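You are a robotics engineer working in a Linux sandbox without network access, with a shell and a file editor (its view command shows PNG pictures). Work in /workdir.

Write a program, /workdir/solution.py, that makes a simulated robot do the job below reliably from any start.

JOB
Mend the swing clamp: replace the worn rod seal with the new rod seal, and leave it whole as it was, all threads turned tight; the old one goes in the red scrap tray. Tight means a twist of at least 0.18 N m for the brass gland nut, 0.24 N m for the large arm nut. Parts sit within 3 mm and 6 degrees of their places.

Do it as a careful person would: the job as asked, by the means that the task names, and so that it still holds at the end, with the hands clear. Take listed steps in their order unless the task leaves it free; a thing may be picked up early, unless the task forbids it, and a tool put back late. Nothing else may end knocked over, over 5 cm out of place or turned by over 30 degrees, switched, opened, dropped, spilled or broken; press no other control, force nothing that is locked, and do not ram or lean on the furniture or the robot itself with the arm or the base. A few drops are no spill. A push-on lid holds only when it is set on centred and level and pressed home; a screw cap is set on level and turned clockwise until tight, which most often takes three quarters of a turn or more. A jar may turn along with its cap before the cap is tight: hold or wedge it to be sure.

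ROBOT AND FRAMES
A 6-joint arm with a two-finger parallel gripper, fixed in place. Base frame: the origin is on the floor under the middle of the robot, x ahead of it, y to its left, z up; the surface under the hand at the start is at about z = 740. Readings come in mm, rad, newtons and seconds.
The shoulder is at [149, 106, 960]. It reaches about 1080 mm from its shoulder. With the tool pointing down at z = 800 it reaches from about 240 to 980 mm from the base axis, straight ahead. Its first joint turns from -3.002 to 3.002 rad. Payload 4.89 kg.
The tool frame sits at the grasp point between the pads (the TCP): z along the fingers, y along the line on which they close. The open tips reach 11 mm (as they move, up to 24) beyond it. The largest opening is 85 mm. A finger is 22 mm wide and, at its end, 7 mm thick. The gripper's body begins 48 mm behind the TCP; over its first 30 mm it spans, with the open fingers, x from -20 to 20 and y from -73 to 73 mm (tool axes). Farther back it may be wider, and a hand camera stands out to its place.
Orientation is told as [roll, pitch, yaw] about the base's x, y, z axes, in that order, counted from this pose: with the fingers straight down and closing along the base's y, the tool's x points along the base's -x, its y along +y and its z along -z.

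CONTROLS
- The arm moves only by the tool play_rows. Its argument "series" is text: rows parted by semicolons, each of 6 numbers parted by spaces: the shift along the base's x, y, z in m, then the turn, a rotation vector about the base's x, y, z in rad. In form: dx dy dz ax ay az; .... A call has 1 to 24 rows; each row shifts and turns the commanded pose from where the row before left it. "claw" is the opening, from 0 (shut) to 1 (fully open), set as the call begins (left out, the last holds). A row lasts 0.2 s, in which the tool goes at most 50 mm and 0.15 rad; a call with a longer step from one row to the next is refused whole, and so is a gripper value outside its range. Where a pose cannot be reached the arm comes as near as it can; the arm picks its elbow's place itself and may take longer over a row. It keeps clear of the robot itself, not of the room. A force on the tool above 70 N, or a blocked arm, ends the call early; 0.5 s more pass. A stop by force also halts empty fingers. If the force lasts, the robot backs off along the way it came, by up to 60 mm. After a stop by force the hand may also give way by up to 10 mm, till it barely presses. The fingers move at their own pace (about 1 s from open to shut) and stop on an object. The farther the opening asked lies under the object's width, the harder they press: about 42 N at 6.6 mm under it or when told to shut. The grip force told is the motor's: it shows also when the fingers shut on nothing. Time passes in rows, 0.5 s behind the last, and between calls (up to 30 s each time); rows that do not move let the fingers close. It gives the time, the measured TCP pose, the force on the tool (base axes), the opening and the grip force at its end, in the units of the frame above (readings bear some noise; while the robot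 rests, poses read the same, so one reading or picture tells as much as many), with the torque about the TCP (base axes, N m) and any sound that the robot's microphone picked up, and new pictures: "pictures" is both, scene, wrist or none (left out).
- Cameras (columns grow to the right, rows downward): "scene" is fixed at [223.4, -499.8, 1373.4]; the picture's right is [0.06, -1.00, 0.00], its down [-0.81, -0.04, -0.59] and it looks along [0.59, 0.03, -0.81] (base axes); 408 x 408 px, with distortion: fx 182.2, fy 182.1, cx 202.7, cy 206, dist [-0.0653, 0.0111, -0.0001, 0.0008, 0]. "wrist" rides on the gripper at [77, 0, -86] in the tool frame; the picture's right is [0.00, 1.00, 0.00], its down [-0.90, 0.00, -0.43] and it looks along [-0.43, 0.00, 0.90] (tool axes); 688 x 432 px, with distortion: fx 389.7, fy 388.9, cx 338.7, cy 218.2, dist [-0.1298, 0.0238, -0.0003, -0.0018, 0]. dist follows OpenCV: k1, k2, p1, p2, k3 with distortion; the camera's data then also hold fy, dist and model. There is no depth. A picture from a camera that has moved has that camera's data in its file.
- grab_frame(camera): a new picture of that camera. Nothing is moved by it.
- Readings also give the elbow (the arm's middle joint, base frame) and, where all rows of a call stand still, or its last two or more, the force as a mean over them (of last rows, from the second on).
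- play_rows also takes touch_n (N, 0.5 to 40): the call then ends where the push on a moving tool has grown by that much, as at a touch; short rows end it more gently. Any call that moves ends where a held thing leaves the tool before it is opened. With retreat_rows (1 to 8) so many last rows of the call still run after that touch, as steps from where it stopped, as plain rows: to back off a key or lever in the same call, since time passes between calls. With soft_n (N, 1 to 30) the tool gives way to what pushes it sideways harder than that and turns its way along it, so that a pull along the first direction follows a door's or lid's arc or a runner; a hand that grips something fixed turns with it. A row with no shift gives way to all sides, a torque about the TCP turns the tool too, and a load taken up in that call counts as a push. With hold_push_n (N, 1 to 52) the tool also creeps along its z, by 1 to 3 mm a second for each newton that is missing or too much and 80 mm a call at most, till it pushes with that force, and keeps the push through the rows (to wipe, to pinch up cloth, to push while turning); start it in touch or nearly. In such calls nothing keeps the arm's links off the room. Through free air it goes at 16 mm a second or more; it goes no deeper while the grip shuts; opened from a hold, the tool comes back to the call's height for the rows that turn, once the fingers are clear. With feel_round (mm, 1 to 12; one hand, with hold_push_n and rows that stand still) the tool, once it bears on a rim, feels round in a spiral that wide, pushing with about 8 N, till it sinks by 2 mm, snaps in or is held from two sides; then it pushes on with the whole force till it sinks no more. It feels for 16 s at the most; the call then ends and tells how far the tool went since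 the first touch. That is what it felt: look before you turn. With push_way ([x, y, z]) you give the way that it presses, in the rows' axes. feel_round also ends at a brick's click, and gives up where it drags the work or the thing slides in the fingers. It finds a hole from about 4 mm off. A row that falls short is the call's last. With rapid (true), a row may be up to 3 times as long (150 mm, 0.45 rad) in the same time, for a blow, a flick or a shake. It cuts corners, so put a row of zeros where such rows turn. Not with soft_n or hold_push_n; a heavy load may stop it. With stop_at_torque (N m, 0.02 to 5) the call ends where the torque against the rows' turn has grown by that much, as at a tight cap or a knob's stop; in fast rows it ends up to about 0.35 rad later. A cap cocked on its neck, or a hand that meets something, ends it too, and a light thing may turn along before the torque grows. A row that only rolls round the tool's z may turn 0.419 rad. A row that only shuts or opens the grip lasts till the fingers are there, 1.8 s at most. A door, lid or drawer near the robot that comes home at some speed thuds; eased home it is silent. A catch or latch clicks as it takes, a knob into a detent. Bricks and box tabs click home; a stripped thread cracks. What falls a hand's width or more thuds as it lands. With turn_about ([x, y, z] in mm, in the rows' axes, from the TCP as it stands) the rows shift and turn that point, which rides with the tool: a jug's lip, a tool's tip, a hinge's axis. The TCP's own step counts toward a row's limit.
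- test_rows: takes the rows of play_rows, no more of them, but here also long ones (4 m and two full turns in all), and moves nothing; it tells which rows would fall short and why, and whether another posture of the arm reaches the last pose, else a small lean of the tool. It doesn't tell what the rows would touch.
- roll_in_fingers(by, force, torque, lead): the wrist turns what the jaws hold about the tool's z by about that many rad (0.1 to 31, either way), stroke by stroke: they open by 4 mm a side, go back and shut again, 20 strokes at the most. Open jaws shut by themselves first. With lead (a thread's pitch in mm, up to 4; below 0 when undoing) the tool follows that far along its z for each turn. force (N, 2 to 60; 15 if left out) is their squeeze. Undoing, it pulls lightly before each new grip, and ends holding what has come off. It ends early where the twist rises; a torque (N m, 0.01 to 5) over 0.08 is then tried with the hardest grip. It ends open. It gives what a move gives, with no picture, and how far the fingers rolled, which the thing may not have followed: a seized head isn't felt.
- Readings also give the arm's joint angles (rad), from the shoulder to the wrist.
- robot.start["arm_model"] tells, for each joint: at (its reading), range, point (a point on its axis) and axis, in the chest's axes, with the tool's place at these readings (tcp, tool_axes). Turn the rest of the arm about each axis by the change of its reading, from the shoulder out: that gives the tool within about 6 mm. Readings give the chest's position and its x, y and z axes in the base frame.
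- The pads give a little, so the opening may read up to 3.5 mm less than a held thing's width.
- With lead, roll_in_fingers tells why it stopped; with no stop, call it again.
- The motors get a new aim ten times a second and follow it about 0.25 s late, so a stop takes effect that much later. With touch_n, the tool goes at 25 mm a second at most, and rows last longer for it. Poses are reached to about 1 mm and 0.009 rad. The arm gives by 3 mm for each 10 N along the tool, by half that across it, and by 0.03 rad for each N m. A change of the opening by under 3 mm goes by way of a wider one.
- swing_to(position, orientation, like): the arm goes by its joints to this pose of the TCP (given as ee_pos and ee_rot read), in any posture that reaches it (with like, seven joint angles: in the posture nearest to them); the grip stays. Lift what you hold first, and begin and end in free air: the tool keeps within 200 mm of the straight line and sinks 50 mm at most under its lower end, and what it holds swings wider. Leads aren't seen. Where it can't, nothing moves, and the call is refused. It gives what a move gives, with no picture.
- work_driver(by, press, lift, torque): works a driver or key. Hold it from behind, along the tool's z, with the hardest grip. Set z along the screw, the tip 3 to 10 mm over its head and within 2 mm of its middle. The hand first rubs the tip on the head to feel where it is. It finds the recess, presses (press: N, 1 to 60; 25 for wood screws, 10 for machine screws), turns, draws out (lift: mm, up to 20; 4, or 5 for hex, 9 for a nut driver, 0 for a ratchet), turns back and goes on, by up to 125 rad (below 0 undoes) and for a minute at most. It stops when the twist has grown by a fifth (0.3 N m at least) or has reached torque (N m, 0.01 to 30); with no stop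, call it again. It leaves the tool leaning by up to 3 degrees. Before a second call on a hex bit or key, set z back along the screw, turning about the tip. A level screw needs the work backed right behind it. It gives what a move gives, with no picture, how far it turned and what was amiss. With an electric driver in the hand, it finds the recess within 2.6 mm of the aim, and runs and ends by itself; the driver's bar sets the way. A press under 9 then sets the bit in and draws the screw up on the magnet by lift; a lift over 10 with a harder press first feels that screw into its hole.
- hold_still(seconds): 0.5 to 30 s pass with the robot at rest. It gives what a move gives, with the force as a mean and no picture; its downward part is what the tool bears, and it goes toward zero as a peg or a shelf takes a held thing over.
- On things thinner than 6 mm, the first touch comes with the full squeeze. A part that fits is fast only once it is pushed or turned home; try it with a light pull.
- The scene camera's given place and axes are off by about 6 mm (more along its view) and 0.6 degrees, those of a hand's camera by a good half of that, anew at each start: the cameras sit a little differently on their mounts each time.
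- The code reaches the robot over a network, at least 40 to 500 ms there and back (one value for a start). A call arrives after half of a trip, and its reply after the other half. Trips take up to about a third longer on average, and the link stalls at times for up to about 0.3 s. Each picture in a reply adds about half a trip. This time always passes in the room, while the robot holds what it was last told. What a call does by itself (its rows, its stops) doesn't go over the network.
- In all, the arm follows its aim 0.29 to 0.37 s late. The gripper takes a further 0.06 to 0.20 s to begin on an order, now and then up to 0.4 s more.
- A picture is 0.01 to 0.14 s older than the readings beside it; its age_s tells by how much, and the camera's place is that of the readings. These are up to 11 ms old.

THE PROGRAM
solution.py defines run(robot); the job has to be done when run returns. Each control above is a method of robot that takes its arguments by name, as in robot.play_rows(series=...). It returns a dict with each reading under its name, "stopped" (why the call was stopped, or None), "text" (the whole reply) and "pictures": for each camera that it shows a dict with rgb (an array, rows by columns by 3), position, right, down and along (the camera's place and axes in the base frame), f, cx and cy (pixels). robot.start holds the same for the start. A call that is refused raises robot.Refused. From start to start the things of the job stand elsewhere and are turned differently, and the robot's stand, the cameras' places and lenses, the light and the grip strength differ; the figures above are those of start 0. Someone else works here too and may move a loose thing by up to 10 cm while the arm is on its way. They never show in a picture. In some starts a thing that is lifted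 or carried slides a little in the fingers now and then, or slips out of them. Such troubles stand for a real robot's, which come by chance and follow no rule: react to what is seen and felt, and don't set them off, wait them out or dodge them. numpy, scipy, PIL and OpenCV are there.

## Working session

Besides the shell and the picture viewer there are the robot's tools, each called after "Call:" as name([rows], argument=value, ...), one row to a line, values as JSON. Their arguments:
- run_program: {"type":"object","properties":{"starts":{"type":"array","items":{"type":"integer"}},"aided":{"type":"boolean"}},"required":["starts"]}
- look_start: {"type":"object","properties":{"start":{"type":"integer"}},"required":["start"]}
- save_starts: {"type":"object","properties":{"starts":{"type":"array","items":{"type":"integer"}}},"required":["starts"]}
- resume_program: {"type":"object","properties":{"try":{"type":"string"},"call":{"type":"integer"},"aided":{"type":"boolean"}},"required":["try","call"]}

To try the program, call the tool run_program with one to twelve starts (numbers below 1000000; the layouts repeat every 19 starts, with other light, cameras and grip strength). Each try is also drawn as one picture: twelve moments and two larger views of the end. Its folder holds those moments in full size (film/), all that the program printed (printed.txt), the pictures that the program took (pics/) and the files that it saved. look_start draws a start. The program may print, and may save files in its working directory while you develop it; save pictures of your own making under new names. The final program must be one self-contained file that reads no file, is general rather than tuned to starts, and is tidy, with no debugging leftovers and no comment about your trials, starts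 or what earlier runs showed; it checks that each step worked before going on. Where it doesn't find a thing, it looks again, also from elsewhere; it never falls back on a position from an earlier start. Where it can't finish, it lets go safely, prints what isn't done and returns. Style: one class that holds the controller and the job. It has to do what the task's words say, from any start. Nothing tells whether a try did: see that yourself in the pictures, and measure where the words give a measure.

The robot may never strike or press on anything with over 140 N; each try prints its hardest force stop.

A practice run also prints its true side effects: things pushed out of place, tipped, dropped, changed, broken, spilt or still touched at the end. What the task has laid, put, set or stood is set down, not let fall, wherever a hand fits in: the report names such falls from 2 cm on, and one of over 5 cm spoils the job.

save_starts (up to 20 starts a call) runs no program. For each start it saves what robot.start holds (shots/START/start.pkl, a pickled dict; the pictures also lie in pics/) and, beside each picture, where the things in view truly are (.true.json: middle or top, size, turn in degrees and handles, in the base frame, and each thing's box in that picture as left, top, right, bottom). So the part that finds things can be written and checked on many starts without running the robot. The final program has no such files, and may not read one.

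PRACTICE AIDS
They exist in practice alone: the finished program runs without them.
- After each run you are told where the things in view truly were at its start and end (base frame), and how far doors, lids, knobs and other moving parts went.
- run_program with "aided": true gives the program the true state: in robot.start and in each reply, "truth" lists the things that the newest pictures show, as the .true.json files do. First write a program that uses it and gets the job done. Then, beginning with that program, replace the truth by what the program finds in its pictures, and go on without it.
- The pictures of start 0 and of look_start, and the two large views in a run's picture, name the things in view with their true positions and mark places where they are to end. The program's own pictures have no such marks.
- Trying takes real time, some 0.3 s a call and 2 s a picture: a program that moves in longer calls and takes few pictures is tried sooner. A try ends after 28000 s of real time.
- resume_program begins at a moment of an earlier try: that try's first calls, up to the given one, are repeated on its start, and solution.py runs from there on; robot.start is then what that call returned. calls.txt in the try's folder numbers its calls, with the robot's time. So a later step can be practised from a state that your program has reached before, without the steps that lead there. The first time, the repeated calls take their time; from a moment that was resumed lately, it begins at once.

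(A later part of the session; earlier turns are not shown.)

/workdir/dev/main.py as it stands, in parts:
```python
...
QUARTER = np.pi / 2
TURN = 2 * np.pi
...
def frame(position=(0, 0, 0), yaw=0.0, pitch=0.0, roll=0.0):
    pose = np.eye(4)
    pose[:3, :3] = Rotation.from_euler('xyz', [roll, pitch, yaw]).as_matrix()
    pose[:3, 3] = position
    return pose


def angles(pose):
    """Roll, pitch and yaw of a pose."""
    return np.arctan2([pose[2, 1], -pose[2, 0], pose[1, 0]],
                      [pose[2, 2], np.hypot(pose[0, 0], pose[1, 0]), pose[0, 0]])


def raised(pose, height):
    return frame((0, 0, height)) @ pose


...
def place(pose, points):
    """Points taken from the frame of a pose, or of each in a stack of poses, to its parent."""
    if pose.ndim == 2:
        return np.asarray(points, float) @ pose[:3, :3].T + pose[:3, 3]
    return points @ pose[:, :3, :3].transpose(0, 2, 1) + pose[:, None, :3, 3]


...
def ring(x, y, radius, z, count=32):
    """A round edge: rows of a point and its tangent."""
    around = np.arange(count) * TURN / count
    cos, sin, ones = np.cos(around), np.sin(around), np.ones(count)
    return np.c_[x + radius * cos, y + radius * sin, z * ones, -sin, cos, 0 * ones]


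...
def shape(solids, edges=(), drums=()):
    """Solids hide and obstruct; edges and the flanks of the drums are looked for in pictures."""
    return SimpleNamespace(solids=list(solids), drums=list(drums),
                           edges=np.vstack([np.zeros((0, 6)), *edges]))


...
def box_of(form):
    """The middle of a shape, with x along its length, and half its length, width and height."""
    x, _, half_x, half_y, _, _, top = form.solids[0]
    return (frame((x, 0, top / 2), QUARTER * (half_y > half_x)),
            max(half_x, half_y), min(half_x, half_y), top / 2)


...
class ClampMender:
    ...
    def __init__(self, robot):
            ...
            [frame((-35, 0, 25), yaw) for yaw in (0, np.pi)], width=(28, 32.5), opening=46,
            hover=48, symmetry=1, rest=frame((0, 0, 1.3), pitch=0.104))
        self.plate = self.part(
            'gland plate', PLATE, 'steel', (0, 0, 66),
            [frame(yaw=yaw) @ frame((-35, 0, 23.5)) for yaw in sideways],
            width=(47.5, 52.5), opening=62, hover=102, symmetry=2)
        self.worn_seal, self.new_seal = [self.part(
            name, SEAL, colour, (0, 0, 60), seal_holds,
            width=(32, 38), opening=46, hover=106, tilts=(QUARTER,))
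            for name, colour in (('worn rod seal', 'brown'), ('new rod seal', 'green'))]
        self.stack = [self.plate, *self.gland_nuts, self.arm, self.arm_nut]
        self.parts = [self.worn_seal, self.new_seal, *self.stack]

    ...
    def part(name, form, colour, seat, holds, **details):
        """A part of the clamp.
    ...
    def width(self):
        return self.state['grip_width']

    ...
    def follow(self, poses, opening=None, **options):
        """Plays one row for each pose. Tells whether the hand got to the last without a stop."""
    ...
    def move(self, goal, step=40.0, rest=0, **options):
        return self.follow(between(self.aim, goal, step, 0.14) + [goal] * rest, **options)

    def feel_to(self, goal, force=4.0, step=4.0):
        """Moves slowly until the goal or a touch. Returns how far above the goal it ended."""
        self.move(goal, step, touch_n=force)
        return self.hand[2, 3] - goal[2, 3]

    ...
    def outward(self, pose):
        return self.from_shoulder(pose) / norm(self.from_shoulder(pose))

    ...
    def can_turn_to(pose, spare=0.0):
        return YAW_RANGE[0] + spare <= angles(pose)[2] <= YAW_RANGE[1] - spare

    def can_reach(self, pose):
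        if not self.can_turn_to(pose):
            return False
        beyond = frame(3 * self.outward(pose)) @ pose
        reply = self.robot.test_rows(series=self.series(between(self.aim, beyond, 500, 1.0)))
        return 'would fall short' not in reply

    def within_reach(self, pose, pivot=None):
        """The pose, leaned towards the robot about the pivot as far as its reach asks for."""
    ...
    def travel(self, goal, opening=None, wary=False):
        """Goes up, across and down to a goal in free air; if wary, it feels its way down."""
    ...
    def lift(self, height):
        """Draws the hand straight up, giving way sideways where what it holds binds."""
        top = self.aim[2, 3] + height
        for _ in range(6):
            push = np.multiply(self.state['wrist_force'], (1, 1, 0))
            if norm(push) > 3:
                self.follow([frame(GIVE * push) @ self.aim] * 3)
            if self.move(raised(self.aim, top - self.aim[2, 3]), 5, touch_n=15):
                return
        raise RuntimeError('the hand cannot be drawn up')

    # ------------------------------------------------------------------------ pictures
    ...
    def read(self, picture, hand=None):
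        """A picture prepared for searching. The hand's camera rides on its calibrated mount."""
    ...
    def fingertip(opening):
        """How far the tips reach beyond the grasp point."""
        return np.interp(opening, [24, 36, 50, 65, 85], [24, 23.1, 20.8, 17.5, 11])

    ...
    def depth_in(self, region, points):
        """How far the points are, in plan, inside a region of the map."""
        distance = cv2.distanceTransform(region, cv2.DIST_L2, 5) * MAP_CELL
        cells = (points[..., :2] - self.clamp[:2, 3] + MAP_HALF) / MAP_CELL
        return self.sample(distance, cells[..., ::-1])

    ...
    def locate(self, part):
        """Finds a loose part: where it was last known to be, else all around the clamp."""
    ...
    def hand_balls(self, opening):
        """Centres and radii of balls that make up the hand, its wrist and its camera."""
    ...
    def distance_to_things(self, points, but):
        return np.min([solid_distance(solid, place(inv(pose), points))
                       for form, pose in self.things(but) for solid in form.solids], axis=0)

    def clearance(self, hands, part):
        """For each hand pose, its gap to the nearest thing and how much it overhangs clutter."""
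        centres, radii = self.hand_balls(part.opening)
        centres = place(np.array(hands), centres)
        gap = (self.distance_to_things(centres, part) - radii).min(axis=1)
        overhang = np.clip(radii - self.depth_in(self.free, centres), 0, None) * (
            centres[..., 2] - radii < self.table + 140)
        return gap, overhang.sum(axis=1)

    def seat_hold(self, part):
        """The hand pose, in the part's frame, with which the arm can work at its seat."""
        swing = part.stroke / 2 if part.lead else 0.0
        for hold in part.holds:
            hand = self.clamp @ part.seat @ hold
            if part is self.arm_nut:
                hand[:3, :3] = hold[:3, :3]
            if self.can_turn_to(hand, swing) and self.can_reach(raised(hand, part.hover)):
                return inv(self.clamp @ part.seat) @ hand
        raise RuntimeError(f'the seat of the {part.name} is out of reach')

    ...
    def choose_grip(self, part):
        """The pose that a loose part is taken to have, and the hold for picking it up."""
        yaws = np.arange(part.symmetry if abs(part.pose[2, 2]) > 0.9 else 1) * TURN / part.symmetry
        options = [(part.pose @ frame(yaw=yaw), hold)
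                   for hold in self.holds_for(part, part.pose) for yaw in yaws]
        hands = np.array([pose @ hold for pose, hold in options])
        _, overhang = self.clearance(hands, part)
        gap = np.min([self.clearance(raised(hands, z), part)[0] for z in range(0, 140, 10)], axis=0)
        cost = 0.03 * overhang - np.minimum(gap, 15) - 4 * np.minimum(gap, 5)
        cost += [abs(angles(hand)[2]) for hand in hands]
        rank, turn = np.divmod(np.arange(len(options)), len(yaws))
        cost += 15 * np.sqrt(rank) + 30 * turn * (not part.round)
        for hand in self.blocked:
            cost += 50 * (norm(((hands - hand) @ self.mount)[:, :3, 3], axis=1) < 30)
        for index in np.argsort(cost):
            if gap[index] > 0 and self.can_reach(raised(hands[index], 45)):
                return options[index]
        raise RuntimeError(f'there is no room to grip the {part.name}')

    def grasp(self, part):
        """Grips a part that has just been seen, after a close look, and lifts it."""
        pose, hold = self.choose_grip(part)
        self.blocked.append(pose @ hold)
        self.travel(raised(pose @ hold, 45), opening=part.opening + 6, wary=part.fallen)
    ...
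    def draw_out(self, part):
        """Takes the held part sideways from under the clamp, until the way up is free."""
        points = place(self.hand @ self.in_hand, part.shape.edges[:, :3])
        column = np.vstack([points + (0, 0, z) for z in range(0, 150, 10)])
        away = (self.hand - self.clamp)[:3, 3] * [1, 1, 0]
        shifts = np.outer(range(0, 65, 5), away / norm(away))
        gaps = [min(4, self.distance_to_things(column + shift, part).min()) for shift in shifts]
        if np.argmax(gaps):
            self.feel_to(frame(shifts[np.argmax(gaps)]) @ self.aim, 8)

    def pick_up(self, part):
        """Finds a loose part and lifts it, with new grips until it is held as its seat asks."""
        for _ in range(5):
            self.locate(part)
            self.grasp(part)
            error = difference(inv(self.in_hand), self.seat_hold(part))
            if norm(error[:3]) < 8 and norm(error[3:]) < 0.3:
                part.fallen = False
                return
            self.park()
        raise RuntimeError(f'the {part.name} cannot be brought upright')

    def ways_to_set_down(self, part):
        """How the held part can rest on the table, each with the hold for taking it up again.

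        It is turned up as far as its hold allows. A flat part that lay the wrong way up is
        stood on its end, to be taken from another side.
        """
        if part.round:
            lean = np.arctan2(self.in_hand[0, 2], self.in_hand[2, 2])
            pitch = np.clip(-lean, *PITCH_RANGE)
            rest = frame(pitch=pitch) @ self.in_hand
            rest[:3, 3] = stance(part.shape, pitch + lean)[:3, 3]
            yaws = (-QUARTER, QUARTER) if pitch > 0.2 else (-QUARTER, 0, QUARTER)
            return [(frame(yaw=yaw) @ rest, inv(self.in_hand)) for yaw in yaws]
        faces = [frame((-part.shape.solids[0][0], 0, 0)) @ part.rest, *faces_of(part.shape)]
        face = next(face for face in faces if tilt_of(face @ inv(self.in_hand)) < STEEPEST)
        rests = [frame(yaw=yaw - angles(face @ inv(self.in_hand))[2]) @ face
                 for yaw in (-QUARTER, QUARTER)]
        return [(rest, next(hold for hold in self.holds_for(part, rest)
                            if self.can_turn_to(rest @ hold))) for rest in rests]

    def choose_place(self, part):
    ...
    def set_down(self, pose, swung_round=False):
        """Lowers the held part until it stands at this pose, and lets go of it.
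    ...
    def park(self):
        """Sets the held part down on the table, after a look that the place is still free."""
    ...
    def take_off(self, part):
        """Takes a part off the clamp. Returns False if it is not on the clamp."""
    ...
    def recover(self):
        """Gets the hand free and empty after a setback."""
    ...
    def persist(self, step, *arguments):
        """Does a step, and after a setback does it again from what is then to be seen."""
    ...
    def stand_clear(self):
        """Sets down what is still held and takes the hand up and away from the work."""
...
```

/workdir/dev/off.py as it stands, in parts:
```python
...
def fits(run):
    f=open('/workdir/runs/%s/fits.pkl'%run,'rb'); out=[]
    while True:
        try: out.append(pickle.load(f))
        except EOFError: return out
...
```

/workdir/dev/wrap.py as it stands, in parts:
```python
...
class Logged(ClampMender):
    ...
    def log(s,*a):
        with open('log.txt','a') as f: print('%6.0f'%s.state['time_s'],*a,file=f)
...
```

```bash
cd /workdir/runs && for r in 037* 041* 044*; do grep -E "^ *[0-9]+ 1 0 " $r/moves.txt | sed -E "s/.* w ([0-9.]+) g.*/\1 $r/" ; done | awk '$1>36.2 && $1<40' | sort -n | uniq -c
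cd /workdir && python3 - <<'EOF'
p='dev/main.py'; s=open(p).read()
def rep(old,new):
    global s
    assert s.count(old)==1,(s.count(old),old); s=s.replace(old,new)
rep("width=(32, 38), opening=46","width=(32, 37), opening=46")
rep('''    def clearance(self, hands, part):
        """For each hand pose, its gap to the nearest thing and how much it overhangs clutter."""
        centres, radii = self.hand_balls(part.opening)
''','''    def clearance(self, hands, part, opening=None):
        """For each hand pose, its gap to the nearest thing and how much it overhangs clutter."""
        centres, radii = self.hand_balls(opening or part.opening)
''')
rep('''    def seat_hold(self, part):
''','''    def gap_from_above(self, hands, part, opening=None):
        """For each hand pose, the least gap to anything on the way straight down to it."""
        return np.min([self.clearance(raised(np.array(hands), height), part, opening)[0]
                       for height in range(0, 140, 10)], axis=0)

    def seat_hold(self, part):
''')
rep('''        """The pose that a loose part is taken to have, and the hold for picking it up."""
''','''        """The pose that a loose part is taken to have and the hold for it; None if none fits."""
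''')
rep('''        _, overhang = self.clearance(hands, part)
        gap = np.min([self.clearance(raised(hands, z), part)[0] for z in range(0, 140, 10)], axis=0)
''','''        _, overhang = self.clearance(hands, part)
        gap_when_shut, _ = self.clearance(hands, part, part.width[0])
        gap = np.minimum(self.gap_from_above(hands, part), gap_when_shut)
''')
rep('''        for index in np.argsort(cost):
            if gap[index] > 0 and self.can_reach(raised(hands[index], 45)):
                return options[index]
        raise RuntimeError(f'there is no room to grip the {part.name}')

    def grasp(self, part):
        """Grips a part that has just been seen, after a close look, and lifts it."""
        pose, hold = self.choose_grip(part)
''','''        return next((options[index] for index in np.argsort(cost)
                     if gap[index] > 0 and self.can_reach(raised(hands[index], 45))), None)

    def drag_clear(self, part):
        """Presses the fingertips on a part that is too hemmed in for a grip, and drags it clear."""
        middle = part.pose @ box_of(part.shape)[0]
        points = place(part.pose, part.shape.edges[:, :3])
        top, opening = np.r_[middle[:2, 3], points[:, 2].max()], 4 if part.round else 30
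        yaws = (angles(middle)[2] + np.arange(4) * QUARTER + np.pi) % TURN - np.pi
        hands = [frame(top + (0, 0, self.fingertip(opening)), yaw) for yaw in yaws[1::2 - part.round]]
        hands = [self.within_reach(hand, top) for hand in hands if self.can_turn_to(hand)]
        gaps = self.gap_from_above(hands, part, opening)
        if gaps.max() <= 0:
            raise RuntimeError(f'there is no room to grip the {part.name}')
        hand, shifts = hands[np.argmax(gaps)], ring(0, 0, 40, 0, 16)[:, :3]
        room = sum(self.distance_to_things(points + share * shifts[:, None], part).min(axis=1)
                   for share in (0.25, 0.5, 1))
        room += 4 * np.minimum(self.depth_in(self.free, points + shifts[:, None]), 10).mean(axis=1)
        self.travel(raised(hand, 25), opening=opening, wary=True)
        if abs(self.feel_to(raised(hand, -12))) > 8:
            raise RuntimeError(f'the {part.name} is no longer where it was seen')
        self.follow([self.aim] * 4, hold_push_n=8)
        self.move(frame(shifts[np.argmax(room)]) @ self.aim, 4, hold_push_n=8)
        self.move(raised(self.aim, 30), 5)

    def grasp(self, part, pose, hold):
        """Grips a part that has just been seen, after a close look, and lifts it."""
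''')
rep("for z in range(0, 150, 10)])\n        away","for z in range(20, 150, 10)])\n        away")
rep('''        for _ in range(5):
            self.locate(part)
            self.grasp(part)
''','''        for _ in range(6):
            self.locate(part)
            choice = self.choose_grip(part)
            if choice is None:
                self.drag_clear(part)
                continue
            self.grasp(part, *choice)
''')
rep("raise RuntimeError(f'the {part.name} cannot be brought upright')","raise RuntimeError(f'the {part.name} cannot be taken up as its seat asks')")
rep('''                     for yaw in (-QUARTER, QUARTER)]
            hands = [pose @ inv(self.in_hand) for pose in poses]
            order = np.argsort([hand[:3, 2] @ self.outward(hand) for hand in hands])
''','''                     for yaw in (-QUARTER, QUARTER, 0, np.pi)]
            hands = [pose @ inv(self.in_hand) for pose in poses]
            order = np.argsort([hand[:3, 2] @ self.outward(hand) for hand in hands]
                               + np.array([0, 0, 2, 2]))
''')
open(p,'w').write(s)
EOF
awk 'length>100' dev/main.py
```

```text
      1 36.4 041_start132
      1 37.5 044_start134
      4 37.6 044_start134
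      1 37.7 044_start134
      1 37.8 044_start134
        hands = [frame(top + (0, 0, self.fingertip(opening)), yaw) for yaw in yaws[1::2 - part.round]]
```

```bash
cd /workdir && python3 - <<'EOF'
p='dev/main.py'; s=open(p).read()
def rep(old,new):
    global s
    assert s.count(old)==1,(s.count(old),old); s=s.replace(old,new)
rep('''        top, opening = np.r_[middle[:2, 3], points[:, 2].max()], 4 if part.round else 30
        yaws = (angles(middle)[2] + np.arange(4) * QUARTER + np.pi) % TURN - np.pi
        hands = [frame(top + (0, 0, self.fingertip(opening)), yaw) for yaw in yaws[1::2 - part.round]]
''','''        top, opening = np.r_[middle[:2, 3], points[:, 2].max()], 14
        hands = [frame(top + (0, 0, self.fingertip(opening)), angles(middle)[2] + turn * QUARTER)
                 for turn in range(4)]
''')
open(p,'w').write(s)
EOF
cat > dev/wrap_drag.py <<'EOF'


class Dragger(Logged):
    """Lays flat parts close along the clamp or the tray on purpose, to test that they are got out again."""
    def drag_clear(s,part):
        s.log('DRAG',part.name,part.pose[:3,3]); super().drag_clear(part)
    def choose_grip(s,part):
        r=super().choose_grip(part)
        s.log('  GRIP',part.name,None if r is None else ((r[0]@r[1])[:3,3],angles(r[0]@r[1]))); return r
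    def push_to(s,part,goal):
        """drags the parked part so that its middle comes to goal"""
        s.locate(part); mid=part.pose@box_of(part.shape)[0]
        top=np.r_[mid[:2,3],place(part.pose,part.shape.edges[:,:3])[:,2].max()]
        hs=[frame(top+(0,0,24),angles(mid)[2]+t*QUARTER) for t in (1,3)]
        h=s.within_reach(next(h for h in hs if s.can_turn_to(h)),top)
        s.travel(raised(h,25),opening=30); s.feel_to(raised(h,-12))
        s.follow([s.aim]*4,hold_push_n=8); s.move(frame(np.r_[goal[:2]-top[:2],0])@s.aim,4,hold_push_n=8); s.move(raised(s.aim,30),5)
        s.locate(part); s.log('PUSHED',(part.pose@box_of(part.shape)[0])[:3,3],'goal',goal)
    def mend(s):
        s.persist(s.find_clamp); s.persist(s.find_loose_things)
        s.persist(s.remove,s.arm_nut); s.take_off(s.arm); part=s.arm
        if s.clamp[1,3]<-200:
            s.park()
            for nut in s.gland_nuts[::-1]: s.persist(s.remove,nut)
            s.take_off(s.plate); part=s.plate
        wide=box_of(part.shape)[2]
        for where in ('clamp','tray'):
            try:
                if where=='clamp':
                    goal=place(s.clamp,(54+wide+4,0,0)); out=np.array([36.,0,0])
                else:
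                    goal=s.tray[:3,3]+(51+wide+3,0,0); out=np.array([25.,0,0])
                poses=[frame(goal+out,y)@inv(box_of(part.shape)[0]) for y in (-QUARTER,QUARTER)]
                poses=[frame((0,0,s.table-p[2,3]))@p@part.rest for p in poses]
                pose=min(poses,key=lambda p:abs(angles(p@inv(s.in_hand))[2]+.01))
                s.set_down(pose); s.push_to(part,goal)
                s.persist(s.pick_up,part); s.log('REGAINED',where)
            except RuntimeError as e:
                s.log('test failed',e); s.recover(); s.persist(s.pick_up,part)
        s.persist(lambda: s.recover()) if False else s.stand_clear()
ATTEMPTS=3
Logged=Dragger
EOF
cat dev/main.py dev/wrap.py dev/wrap_drag.py > solution.py; grep -h "" runs/044_start1{39,41,44}/log.txt | grep "calibrate" | head
```

```text
    10   fit v1 calibrate whole q0.90 [ 694.4  -216.64  740.22] [ 0.   -0.   -0.04] 
    46   fit v7 calibrate whole q0.87 [ 689.94 -219.96  740.36] [ 0.   -0.   -0.01] 
     5   fit v1 calibrate whole q0.86 [ 687.99 -219.96  736.91] [ 0.   -0.    0.34] 
    34   fit v7 calibrate whole q0.81 [ 690.04 -219.87  740.1 ] [ 0.   -0.    0.18] 
     8   fit v1 calibrate whole q0.85 [ 737.75 -170.2   746.17] [ 0.   -0.    0.16] 
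    37   fit v7 calibrate whole q0.80 [ 740.2  -170.19  740.34] [ 0.   -0.   -0.05] 
```

Call:
run_program(starts=[141,144], aided=true)

```text
start 141: the program ran to its end; ended at 717 s after 392 calls; force stops 0; side effects: none; picture: runs/045_start141/film.png
truly, at the start (base frame, mm): new rod seal middle [629.0, -424.0, 749.0], turned 5.0 degrees; gland plate middle [690.0, -220.0, 815.0], turned -90.0 degrees; clamp arm middle [655.0, -220.0, 871.0], turned -90.0 degrees; brass gland nut middle [690.0, -174.0, 833.0], turned -90.0 degrees; brass gland nut middle [690.0, -266.0, 833.0], turned -90.0 degrees; large arm nut middle [690.0, -220.0, 893.0], turned -90.0 degrees; scrap top [710.0, 20.0, 744.0], turned -90.0 degrees; red scrap tray middle [710.0, 20.0, 755.0], turned -90.0 degrees
truly, at the end (base frame, mm): new rod seal middle [629.0, -424.0, 749.0], turned 5.0 degrees; gland plate middle [822.0, -244.0, 749.0], turned 90.0 degrees; clamp arm middle [702.0, -387.0, 748.0], turned 0.0 degrees; brass gland nut middle [679.0, -99.0, 749.0], turned -130.0 degrees; brass gland nut middle [594.0, 8.0, 749.0], turned -44.0 degrees; large arm nut middle [605.0, -75.0, 750.0], turned 158.0 degrees; worn rod seal middle [690.0, -220.0, 809.0], turned -90.0 degrees; scrap top [710.0, 20.0, 744.0], turned -90.0 degrees; red scrap tray middle [710.0, 20.0, 755.0], turned -90.0 degrees

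start 144: the program ran to its end; ended at 386 s after 223 calls; force stops 1, the hardest at 79 N; side effects: none; picture: runs/045_start144/film.png
truly, at the start (base frame, mm): new rod seal middle [777.0, -310.0, 749.0], turned 63.0 degrees; gland plate middle [740.0, -170.0, 815.0], turned -90.0 degrees; clamp arm middle [705.0, -170.0, 871.0], turned -90.0 degrees; brass gland nut middle [740.0, -124.0, 833.0], turned -90.0 degrees; brass gland nut middle [740.0, -216.0, 833.0], turned -90.0 degrees; large arm nut middle [740.0, -170.0, 893.0], turned -90.0 degrees; scrap top [760.0, 70.0, 744.0], turned -90.0 degrees
truly, at the end (base frame, mm): new rod seal middle [777.0, -310.0, 749.0], turned 63.0 degrees; gland plate middle [740.0, -170.0, 815.0], turned -90.0 degrees; clamp arm middle [645.0, -339.0, 748.0], turned 0.0 degrees; brass gland nut middle [740.0, -124.0, 833.0], turned -90.0 degrees; brass gland nut middle [740.0, -216.0, 833.0], turned -90.0 degrees; large arm nut middle [655.0, -26.0, 750.0], turned 158.0 degrees; scrap top [760.0, 70.0, 744.0], turned -90.0 degrees; red scrap tray middle [760.0, 70.0, 755.0], turned -90.0 degrees
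```

```bash
cd /workdir/runs && for r in 045_start141 045_start144; do echo == $r; grep -v share $r/log.txt | awk '/DRAG|PUSHED|REGAINED|GRIP|PRINT|failed|RECOVER|SOUND/ || (/match_lying (PLATE|ARM) q0\.[7-9]/)' | cut -c1-200 | tail -32; grep -B1 -A3 hold_push $r/moves.txt | cut -c1-260 | sed 's/  */ /g' | head -40; done; grep -B6 -A3 -iE "70 N|force" 045_start144/moves.txt | grep -B6 -A3 -v touch_n | tail -5
```

```text
== 045_start141
   565 PUSHED [ 783.34 -216.25  749.36] goal [ 773.   -219.4   740.34]
   567   GRIP gland plate (array([ 783.76, -258.08,  764.17]), array([ 0.  , -0.  , -1.56]))
   617   GRIP gland plate (array([ 522.17, -173.93,  763.86]), array([ 0.  , -0.  , -1.57]))
   624   fit v27 match_lying PLATE q0.71 [ 522.36 -208.49  740.46] [ 0.   -0.    0.02] gland pla err [0.36 0.51 0.46] yaw -90.0 tilt 0
   630 REGAINED clamp
   666 PUSHED [851.45 -63.42 749.36] goal [787.    23.28 740.34]
   671   GRIP gland plate (array([851.99, -27.06, 763.86]), array([ 0. , -0. , -1.6]))
   678   fit v31 match_lying PLATE q0.73 [851.41 -63.03 740.53] [ 0.   -0.   -1.57] gland pla err [ 0.41 -0.03  0.53] yaw -92.0 tilt 0
   685 REGAINED tray
   685 RECOVER
 552 10 None {'touch_n': 4.0} aim [ 809.16 -219.08 781.6 ] [ 0. -0. 0.01] err [ 0.24 0.08 0. 2.01 -1.99 1.99] F [0.0, 0.6, 0.9] M [0.01, 0.03, -0.01] w 30.1 g 0.0 stopped in row 9: the force on the tool changed by as much a 
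 554 4 None {'hold_push_n': 8} aim [ 809.5 -219.1 781.5] [ 0. -0. 0.01] err [0. 0. 0. 0. 0. 0.] F [-2.01, 0.67, 7.55] M [-0.02, 0.08, -0.01] w 30.9 g 0.7 
 557 10 None {'hold_push_n': 8} aim [ 788.8 -218.5 781.6] [-0. 0.03 0.01] err [0. 0. 0. 0. 0. 0.] F [54.7, -1.1, 5.9] M [-0.05, 2.03, 0.0] w 30.1 g 13.6 
 559 6 None {} aim [ 781.7 -216.9 784.7] [0. 0.08 0.02] err [0. 0. 0. 0. 0. 0.] F [0.1, -0.3, 1.6] M [-0.03, -0.06, 0.06] w 30.1 g 0.1 stopped in row 5: the held thing left the tool; the commande 
 561 4 85 {} aim [ 781.7 -216.9 942.34] [0. 0.08 0.02] err [ 1.7 0.8 -0.94 7.35 -14.82 0.49] F [0.5, 0.8, -0.4] M [-0.01, -0.01, 0.0] w 85.0 g 0.0 
 562 3 85 {} aim [ 802.75 -217.23 942.34] [ 0. -0. 0.] err [ 1.65 0.73 -0.44 4.03 -15.99 4.03] F [0.32, -0.07, -0.03] M [-0.03, -0.03, 0.0] w 85.0 g 0.0 
--
 656 10 None {'touch_n': 4.0} aim [812.39 23.04 770.36] [ 0. 0. -0.] err [ 0.81 -0.34 -0.16 -4.01 -1.99 1.18] F [0.2, -0.5, -0.9] M [0.03, -0.03, 0.01] w 29.6 g 0.1 
 657 4 None {'hold_push_n': 8} aim [813.1 22.5 763.6] [-0. -0. -0.] err [0. 0. 0. 0. 0. 0.] F [-1.68, 0.0, 5.4] M [0.1, 0.13, 0.02] w 29.9 g 1.0 
 659 7 None {'hold_push_n': 8} aim [790. 23. 763.6] [-0. -0.01 -0. ] err [0. 0. 0. 0. 0. 0.] F [5.6, -0.1, 7.6] M [0.07, -0.03, -0.06] w 29.9 g 0.9 
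 661 6 None {} aim [790. 23. 793.6] [-0. -0.01 -0. ] err [-1.9 -0.1 -4.2 -4.98 6.01 -0.02] F [0.0, 0.0, 0.7] M [-0.03, -0.01, 0.0] w 29.5 g 0.1 
 663 4 85 {} aim [790. 23. 942.34] [-0. -0.01 -0. ] err [-1.8 -0.5 -5.04 -4.99 2.02 -1.03] F [0.3, 0.5, -0.7] M [-0.02, -0.02, 0.01] w 84.7 g 0.0 
 664 3 85 {} aim [805.98 24.89 942.34] [ 0. -0. 0.] err [-2.88 -0.59 -4.44 -2. 2. -3. ] F [0.45, -0.12, 0.11] M [0.02, -0.02, 0.02] w 84.7 g 0.0 
== 045_start144
   198   fit v14 match_lying ARM q0.78 [ 848.03 -206.5   741.74] [  0.     5.96 -89.94] clamp arm err [-0.01 -0.15  1.85] yaw 180.0 tilt 6
   218   fit v15 match_lying ARM q0.78 [ 826.91 -213.34  741.74] [  0.     5.96 -86.19] clamp arm err [-0.37 -0.07  1.85] yaw -176.0 tilt 6
   218 PUSHED [ 824.65 -179.43  753.33] goal [ 813.1  -170.29  740.42]
   221   fit v16 match_lying ARM q0.74 [ 826.81 -213.77  741.74] [  0.     5.96 -86.23] clamp arm err [-0.45 -0.5   1.85] yaw -176.0 tilt 6
   221   GRIP clamp arm None
   221 DRAG clamp arm [ 826.81 -213.77  741.74]
   251   fit v17 match_lying ARM q0.71 [ 865.62 -214.34  741.73] [  0.     5.96 -86.84] clamp arm err [-0.27 -1.04  1.84] yaw -177.0 tilt 6
   251   GRIP clamp arm (array([ 863.85, -182.17,  770.23]), array([-0.  ,  0.1 , -1.52]))
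   267 REGAINED clamp
   288   fit v19 match_lying ARM q0.71 [856.23  34.61 741.74] [  0.     5.96 -89.85] clamp arm err [ 0.14 -0.05  1.85] yaw -180.0 tilt 6
   307   fit v20 match_lying ARM q0.78 [833.44  36.53 741.72] [  0.     5.96 -89.48] clamp arm err [ 0.13 -0.13  1.83] yaw -180.0 tilt 6
   307 PUSHED [833.14  70.51 753.31] goal [830.1   69.8  740.42]
   310   fit v21 match_lying ARM q0.71 [833.35  36.43 741.74] [  0.     5.96 -89.41] clamp arm err [-0.   -0.22  1.84] yaw -180.0 tilt 6
   310   GRIP clamp arm None
   310 DRAG clamp arm [833.35  36.43 741.74]
   336   fit v22 match_lying ARM q0.80 [871.97  35.68 741.73] [  0.     5.96 -89.61] clamp arm err [-0.26 -0.97  1.84] yaw -180.0 tilt 6
   336   GRIP clamp arm (array([871.76,  67.9 , 770.23]), array([-0.  ,  0.1 , -1.56]))
   352 REGAINED tray
   352 RECOVER
 207 10 None {'touch_n': 4.0} aim [ 847.99 -172.52 785.2 ] [ 0. -0. 0.] err [ 0.01 -0.18 0. 2.01 -4. 0.88] F [-0.4, 0.3, 1.1] M [0.03, 0.05, 0.02] w 30.2 g 0.2 stopped in row 10: the force on the tool changed by as much 
 208 4 None {'hold_push_n': 8} aim [ 848.1 -172.8 785. ] [ 0. -0. 0.] err [0. 0. 0. 0. 0. 0.] F [-2.09, 0.05, 7.38] M [0.13, 0.09, 0.0] w 30.2 g 1.4 
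 211 9 None {'hold_push_n': 8} aim [ 835.7 -174.7 782.3] [-0.03 0.05 0.01] err [0. 0. 0. 0. 0. 0.] F [50.3, -5.3, 42.2] M [0.85, 8.24, 0.19] w 35.9 g 1.7 
 212 6 None {} aim [ 833. -175.3 785.6] [-0.03 0.08 0. ] err [0. 0. 0. 0. 0. 0.] F [0.3, -0.3, 0.7] M [-0.01, -0.04, 0.02] w 27.2 g 0.0 stopped in row 3: the force on the tool passed its limit at 
 214 4 85 {} aim [ 833. -175.3 942.42] [-0.03 0.08 0. ] err [ 1.5 0.3 -0.22 -3.89 -28.01 1.26] F [0.1, -0.8, 0.3] M [0.03, -0.01, 0.02] w 85.5 g 0.1 
 216 4 85 {} aim [ 841.05 -204.46 949.56] [ 0. -0. 0.] err [ 1.35 0.76 -1.86 2.04 -26. 3.03] F [0.37, -0.33, 0.09] M [0.01, 0.01, -0.02] w 85.5 g 0.1 
--
 237 10 None {'touch_n': 4.0} aim [ 824.58 -179.87 785. ] [ 0. -0. -1.5] err [-0.68 -0.83 0. 3.25 -3.8 -3.07] F [1.0, -0.5, 0.6] M [0.02, 0.02, 0.0] w 14.4 g 0.1 stopped in row 10: the force on the tool changed by as much 
 239 4 None {'hold_push_n': 8} aim [ 824.1 -180.7 785. ] [ 0. 0. -1.51] err [0. 0. 0. 0. 0. 0.] F [-2.01, -0.56, 7.27] M [0.1, 0.1, -0.01] w 14.7 g 0.7 
 241 10 None {'hold_push_n': 8} aim [ 863.6 -181.2 785. ] [ 0. 0. -1.51] err [0. 0. 0. 0. 0. 0.] F [-2.3, -1.1, 7.8] M [0.06, 0.09, -0.03] w 14.7 g 1.3 
 243 6 None {} aim [ 863.6 -181.2 815. ] [ 0. 0. -1.51] err [ 0.2 1.2 -3.6 -0.94 -1.06 -0. ] F [1.0, 0.1, 0.2] M [0.02, 0.0, 0.01] w 14.3 g 0.1 
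 245 4 85 {} aim [ 863.6 -181.2 942.42] [ 0. 0. -1.51] err [ 1.1 1.8 -2.72 -2.68 -5.18 -0.01] F [0.6, 0.1, -0.4] M [-0.01, -0.03, 0.04] w 85.1 g 0.1 
 249 13 85 {} aim [ 819.84 -211.73 949.56] [ 0. -0. 0.] err [ 0.96 0.33 -3.46 3. 0. 0. ] F [-0.02, 0.07, -0.28] M [-0.04, 0.0, 0.0] w 85.1 g 0.1 
--
 296 10 None {'touch_n': 4.0} aim [856.14 68.59 785.4 ] [ 0. -0. 0.] err [-0.24 -0.09 0. 2.01 -1.99 1.43] F [0.6, 0.4, 1.8] M [0.0, 0.03, 0.0] w 29.5 g 0.0 stopped in row 10: the force on the tool changed by as much 
 297 4 None {'hold_push_n': 8} aim [856. 68.6 785.2] [ 0.01 -0. 0. ] err [0. 0. 0. 0. 0. 0.] F [-2.03, -0.12, 6.96] M [0.14, 0.09, 0.04] w 30.0 g 0.6 
 300 7 None {'hold_push_n': 8} aim [832. 70.1 785.1] [ 0.01 -0.01 0. ] err [0. 0. 0. 0. 0. 0.] F [4.0, 0.5, 9.1] M [0.2, -0.21, -0.05] w 30.0 g 0.9 
 302 6 None {} aim [832. 70.1 815.1] [ 0.01 -0.01 0. ] err [-2.7 0. -4.8 -5.01 9.99 0.95] F [-0.3, 0.1, -0.3] M [-0.02, 0.0, 0.01] w 29.8 g 0.1 
 303 4 85 {} aim [832. 70.1 942.42] [ 0.01 -0.01 0. ] err [-1.8 0.6 -5.32 -5.01 8.99 0.95] F [-0.2, 0.2, -0.2] M [0.0, 0.0, -0.03] w 85.0 g 0.1 
 305 4 85 {} aim [849.25 36.65 949.56] [ 0. -0. 0.] err [-1.55 -0.05 -5.16 -3.01 9. 2.01] F [-0.1, -0.14, -0.13] M [0.0, -0.03, 0.03] w 85.0 g 0.1 
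--
 323 10 None {'touch_n': 4.0} aim [833. 70.41 785.2 ] [ 0. -0. 0.01] err [-0.7 0.39 0. -3.02 1.97 -2.27] F [-0.2, 0.7, 0.8] M [0.02, 0.0, -0.04] w 14.4 g 0.1 stopped in row 10: the force on the tool changed by as much 
 325 4 None {'hold_push_n': 8} aim [832.3 70.7 785.1] [-0. 0. 0.01] err [0. 0. 0. 0. 0. 0.] F [-2.16, -0.02, 7.2] M [0.09, 0.08, 0.01] w 14.4 g 0.1 
 328 10 None {'hold_push_n': 8} aim [871.5 70.5 785.2] [-0. 0. 0.01] err [0. 0. 0. 0. 0. 0.] F [-5.1, 0.3, 8.6] M [0.08, 0.18, 0.01] w 14.4 g 0.3 
 330 6 None {} aim [871.5 70.5 815.2] [-0. 0. 0.01] err [ 0.9 -0.5 -3.9 -0. 0. -2. ] F [0.2, 0.1, 0.8] M [0.0, -0.01, 0.02] w 14.4 g 0.0 
 332 4 85 {} aim [871.5 70.5 942.42] [-0. 0. 0.01] err [ 0.1 0.3 -3.82 -1.92 -8.02 -3. ] F [0.6, -0.2, 1.2] M [-0.02, -0.04, 0.0] w 85.2 g 0.0 
 334 5 85 {} aim [826.37 38.47 949.56] [ 0. -0. 0.] err [-0.07 -0.17 -4.56 -1. -4. 2. ] F [-0.21, 0.02, 0.21] M [0.04, -0.01, 0.01] w 85.2 g 0.2 
   373 8 None {} aim [ 644.02 -335.52  806.59] [-0.    0.11  1.57] err [-0.12 -1.18  0.31 -1.2   5.97 -4.46] F [-0.11, -0.2, -3.59] M [0.02, -0.01, 0.02] w 29.9 g 48.6  
   376 16 None {'touch_n': 3.0} aim [ 644.02 -335.52  770.9 ] [-0.    0.11  1.57] err [ 0.58 -0.78  0.    0.8   5.97 -4.46] F [-0.1, -0.4, -2.4] M [0.03, -0.03, -0.03] w 29.9 g 48.9 stopped in row 15: the force on the tool changed by as much  
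   378 1 46 {} aim [ 644.02 -335.52  770.9 ] [-0.    0.11  1.57] err [ 0.28  0.22  0.3   0.8   5.97 -4.46] F [-0.06, 0.2, -0.48] M [-0.03, -0.03, 0.0] w 46.2 g 0.1  
   380 6 None {'touch_n': 15} aim [ 644.02 -335.52  800.9 ] [-0.    0.11  1.57] err [ 0.28 -0.78  0.3   0.8   5.97 -4.46] F [0.1, 0.1, -0.6] M [-0.02, -0.01, 0.02] w 46.2 g 0.1  
   382 4 85 {} aim [ 644.02 -335.52  942.42] [-0.    0.11  1.57] err [ 1.18  0.22  0.48  0.8   5.97 -4.46] F [-0.1, -0.2, 1.0] M [0.01, 0.03, 0.02] w 85.1 g 0.1  
```

```bash
cd /workdir && python3 - <<'EOF'
p='dev/main.py'; s=open(p).read()
def rep(old,new):
    global s
    assert s.count(old)==1,(s.count(old),old); s=s.replace(old,new)
rep('''        self.travel(raised(hand, 25), opening=opening, wary=True)
''','''        room *= self.clearance([frame(shift) @ hand for shift in shifts], part, opening)[0] > 0
        self.travel(raised(hand, 25), opening=opening, wary=True)
''')
rep('''        self.move(frame(shifts[np.argmax(room)]) @ self.aim, 4, hold_push_n=8)
        self.move(raised(self.aim, 30), 5)
''','''        self.move(frame(shifts[np.argmax(room)]) @ self.aim, 4, hold_push_n=8, touch_n=15)
        self.lift(30)
''')
open(p,'w').write(s)
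EOF
cat dev/main.py dev/wrap.py > solution.py; awk 'length>100' dev/main.py
```

```text
(no output)
```

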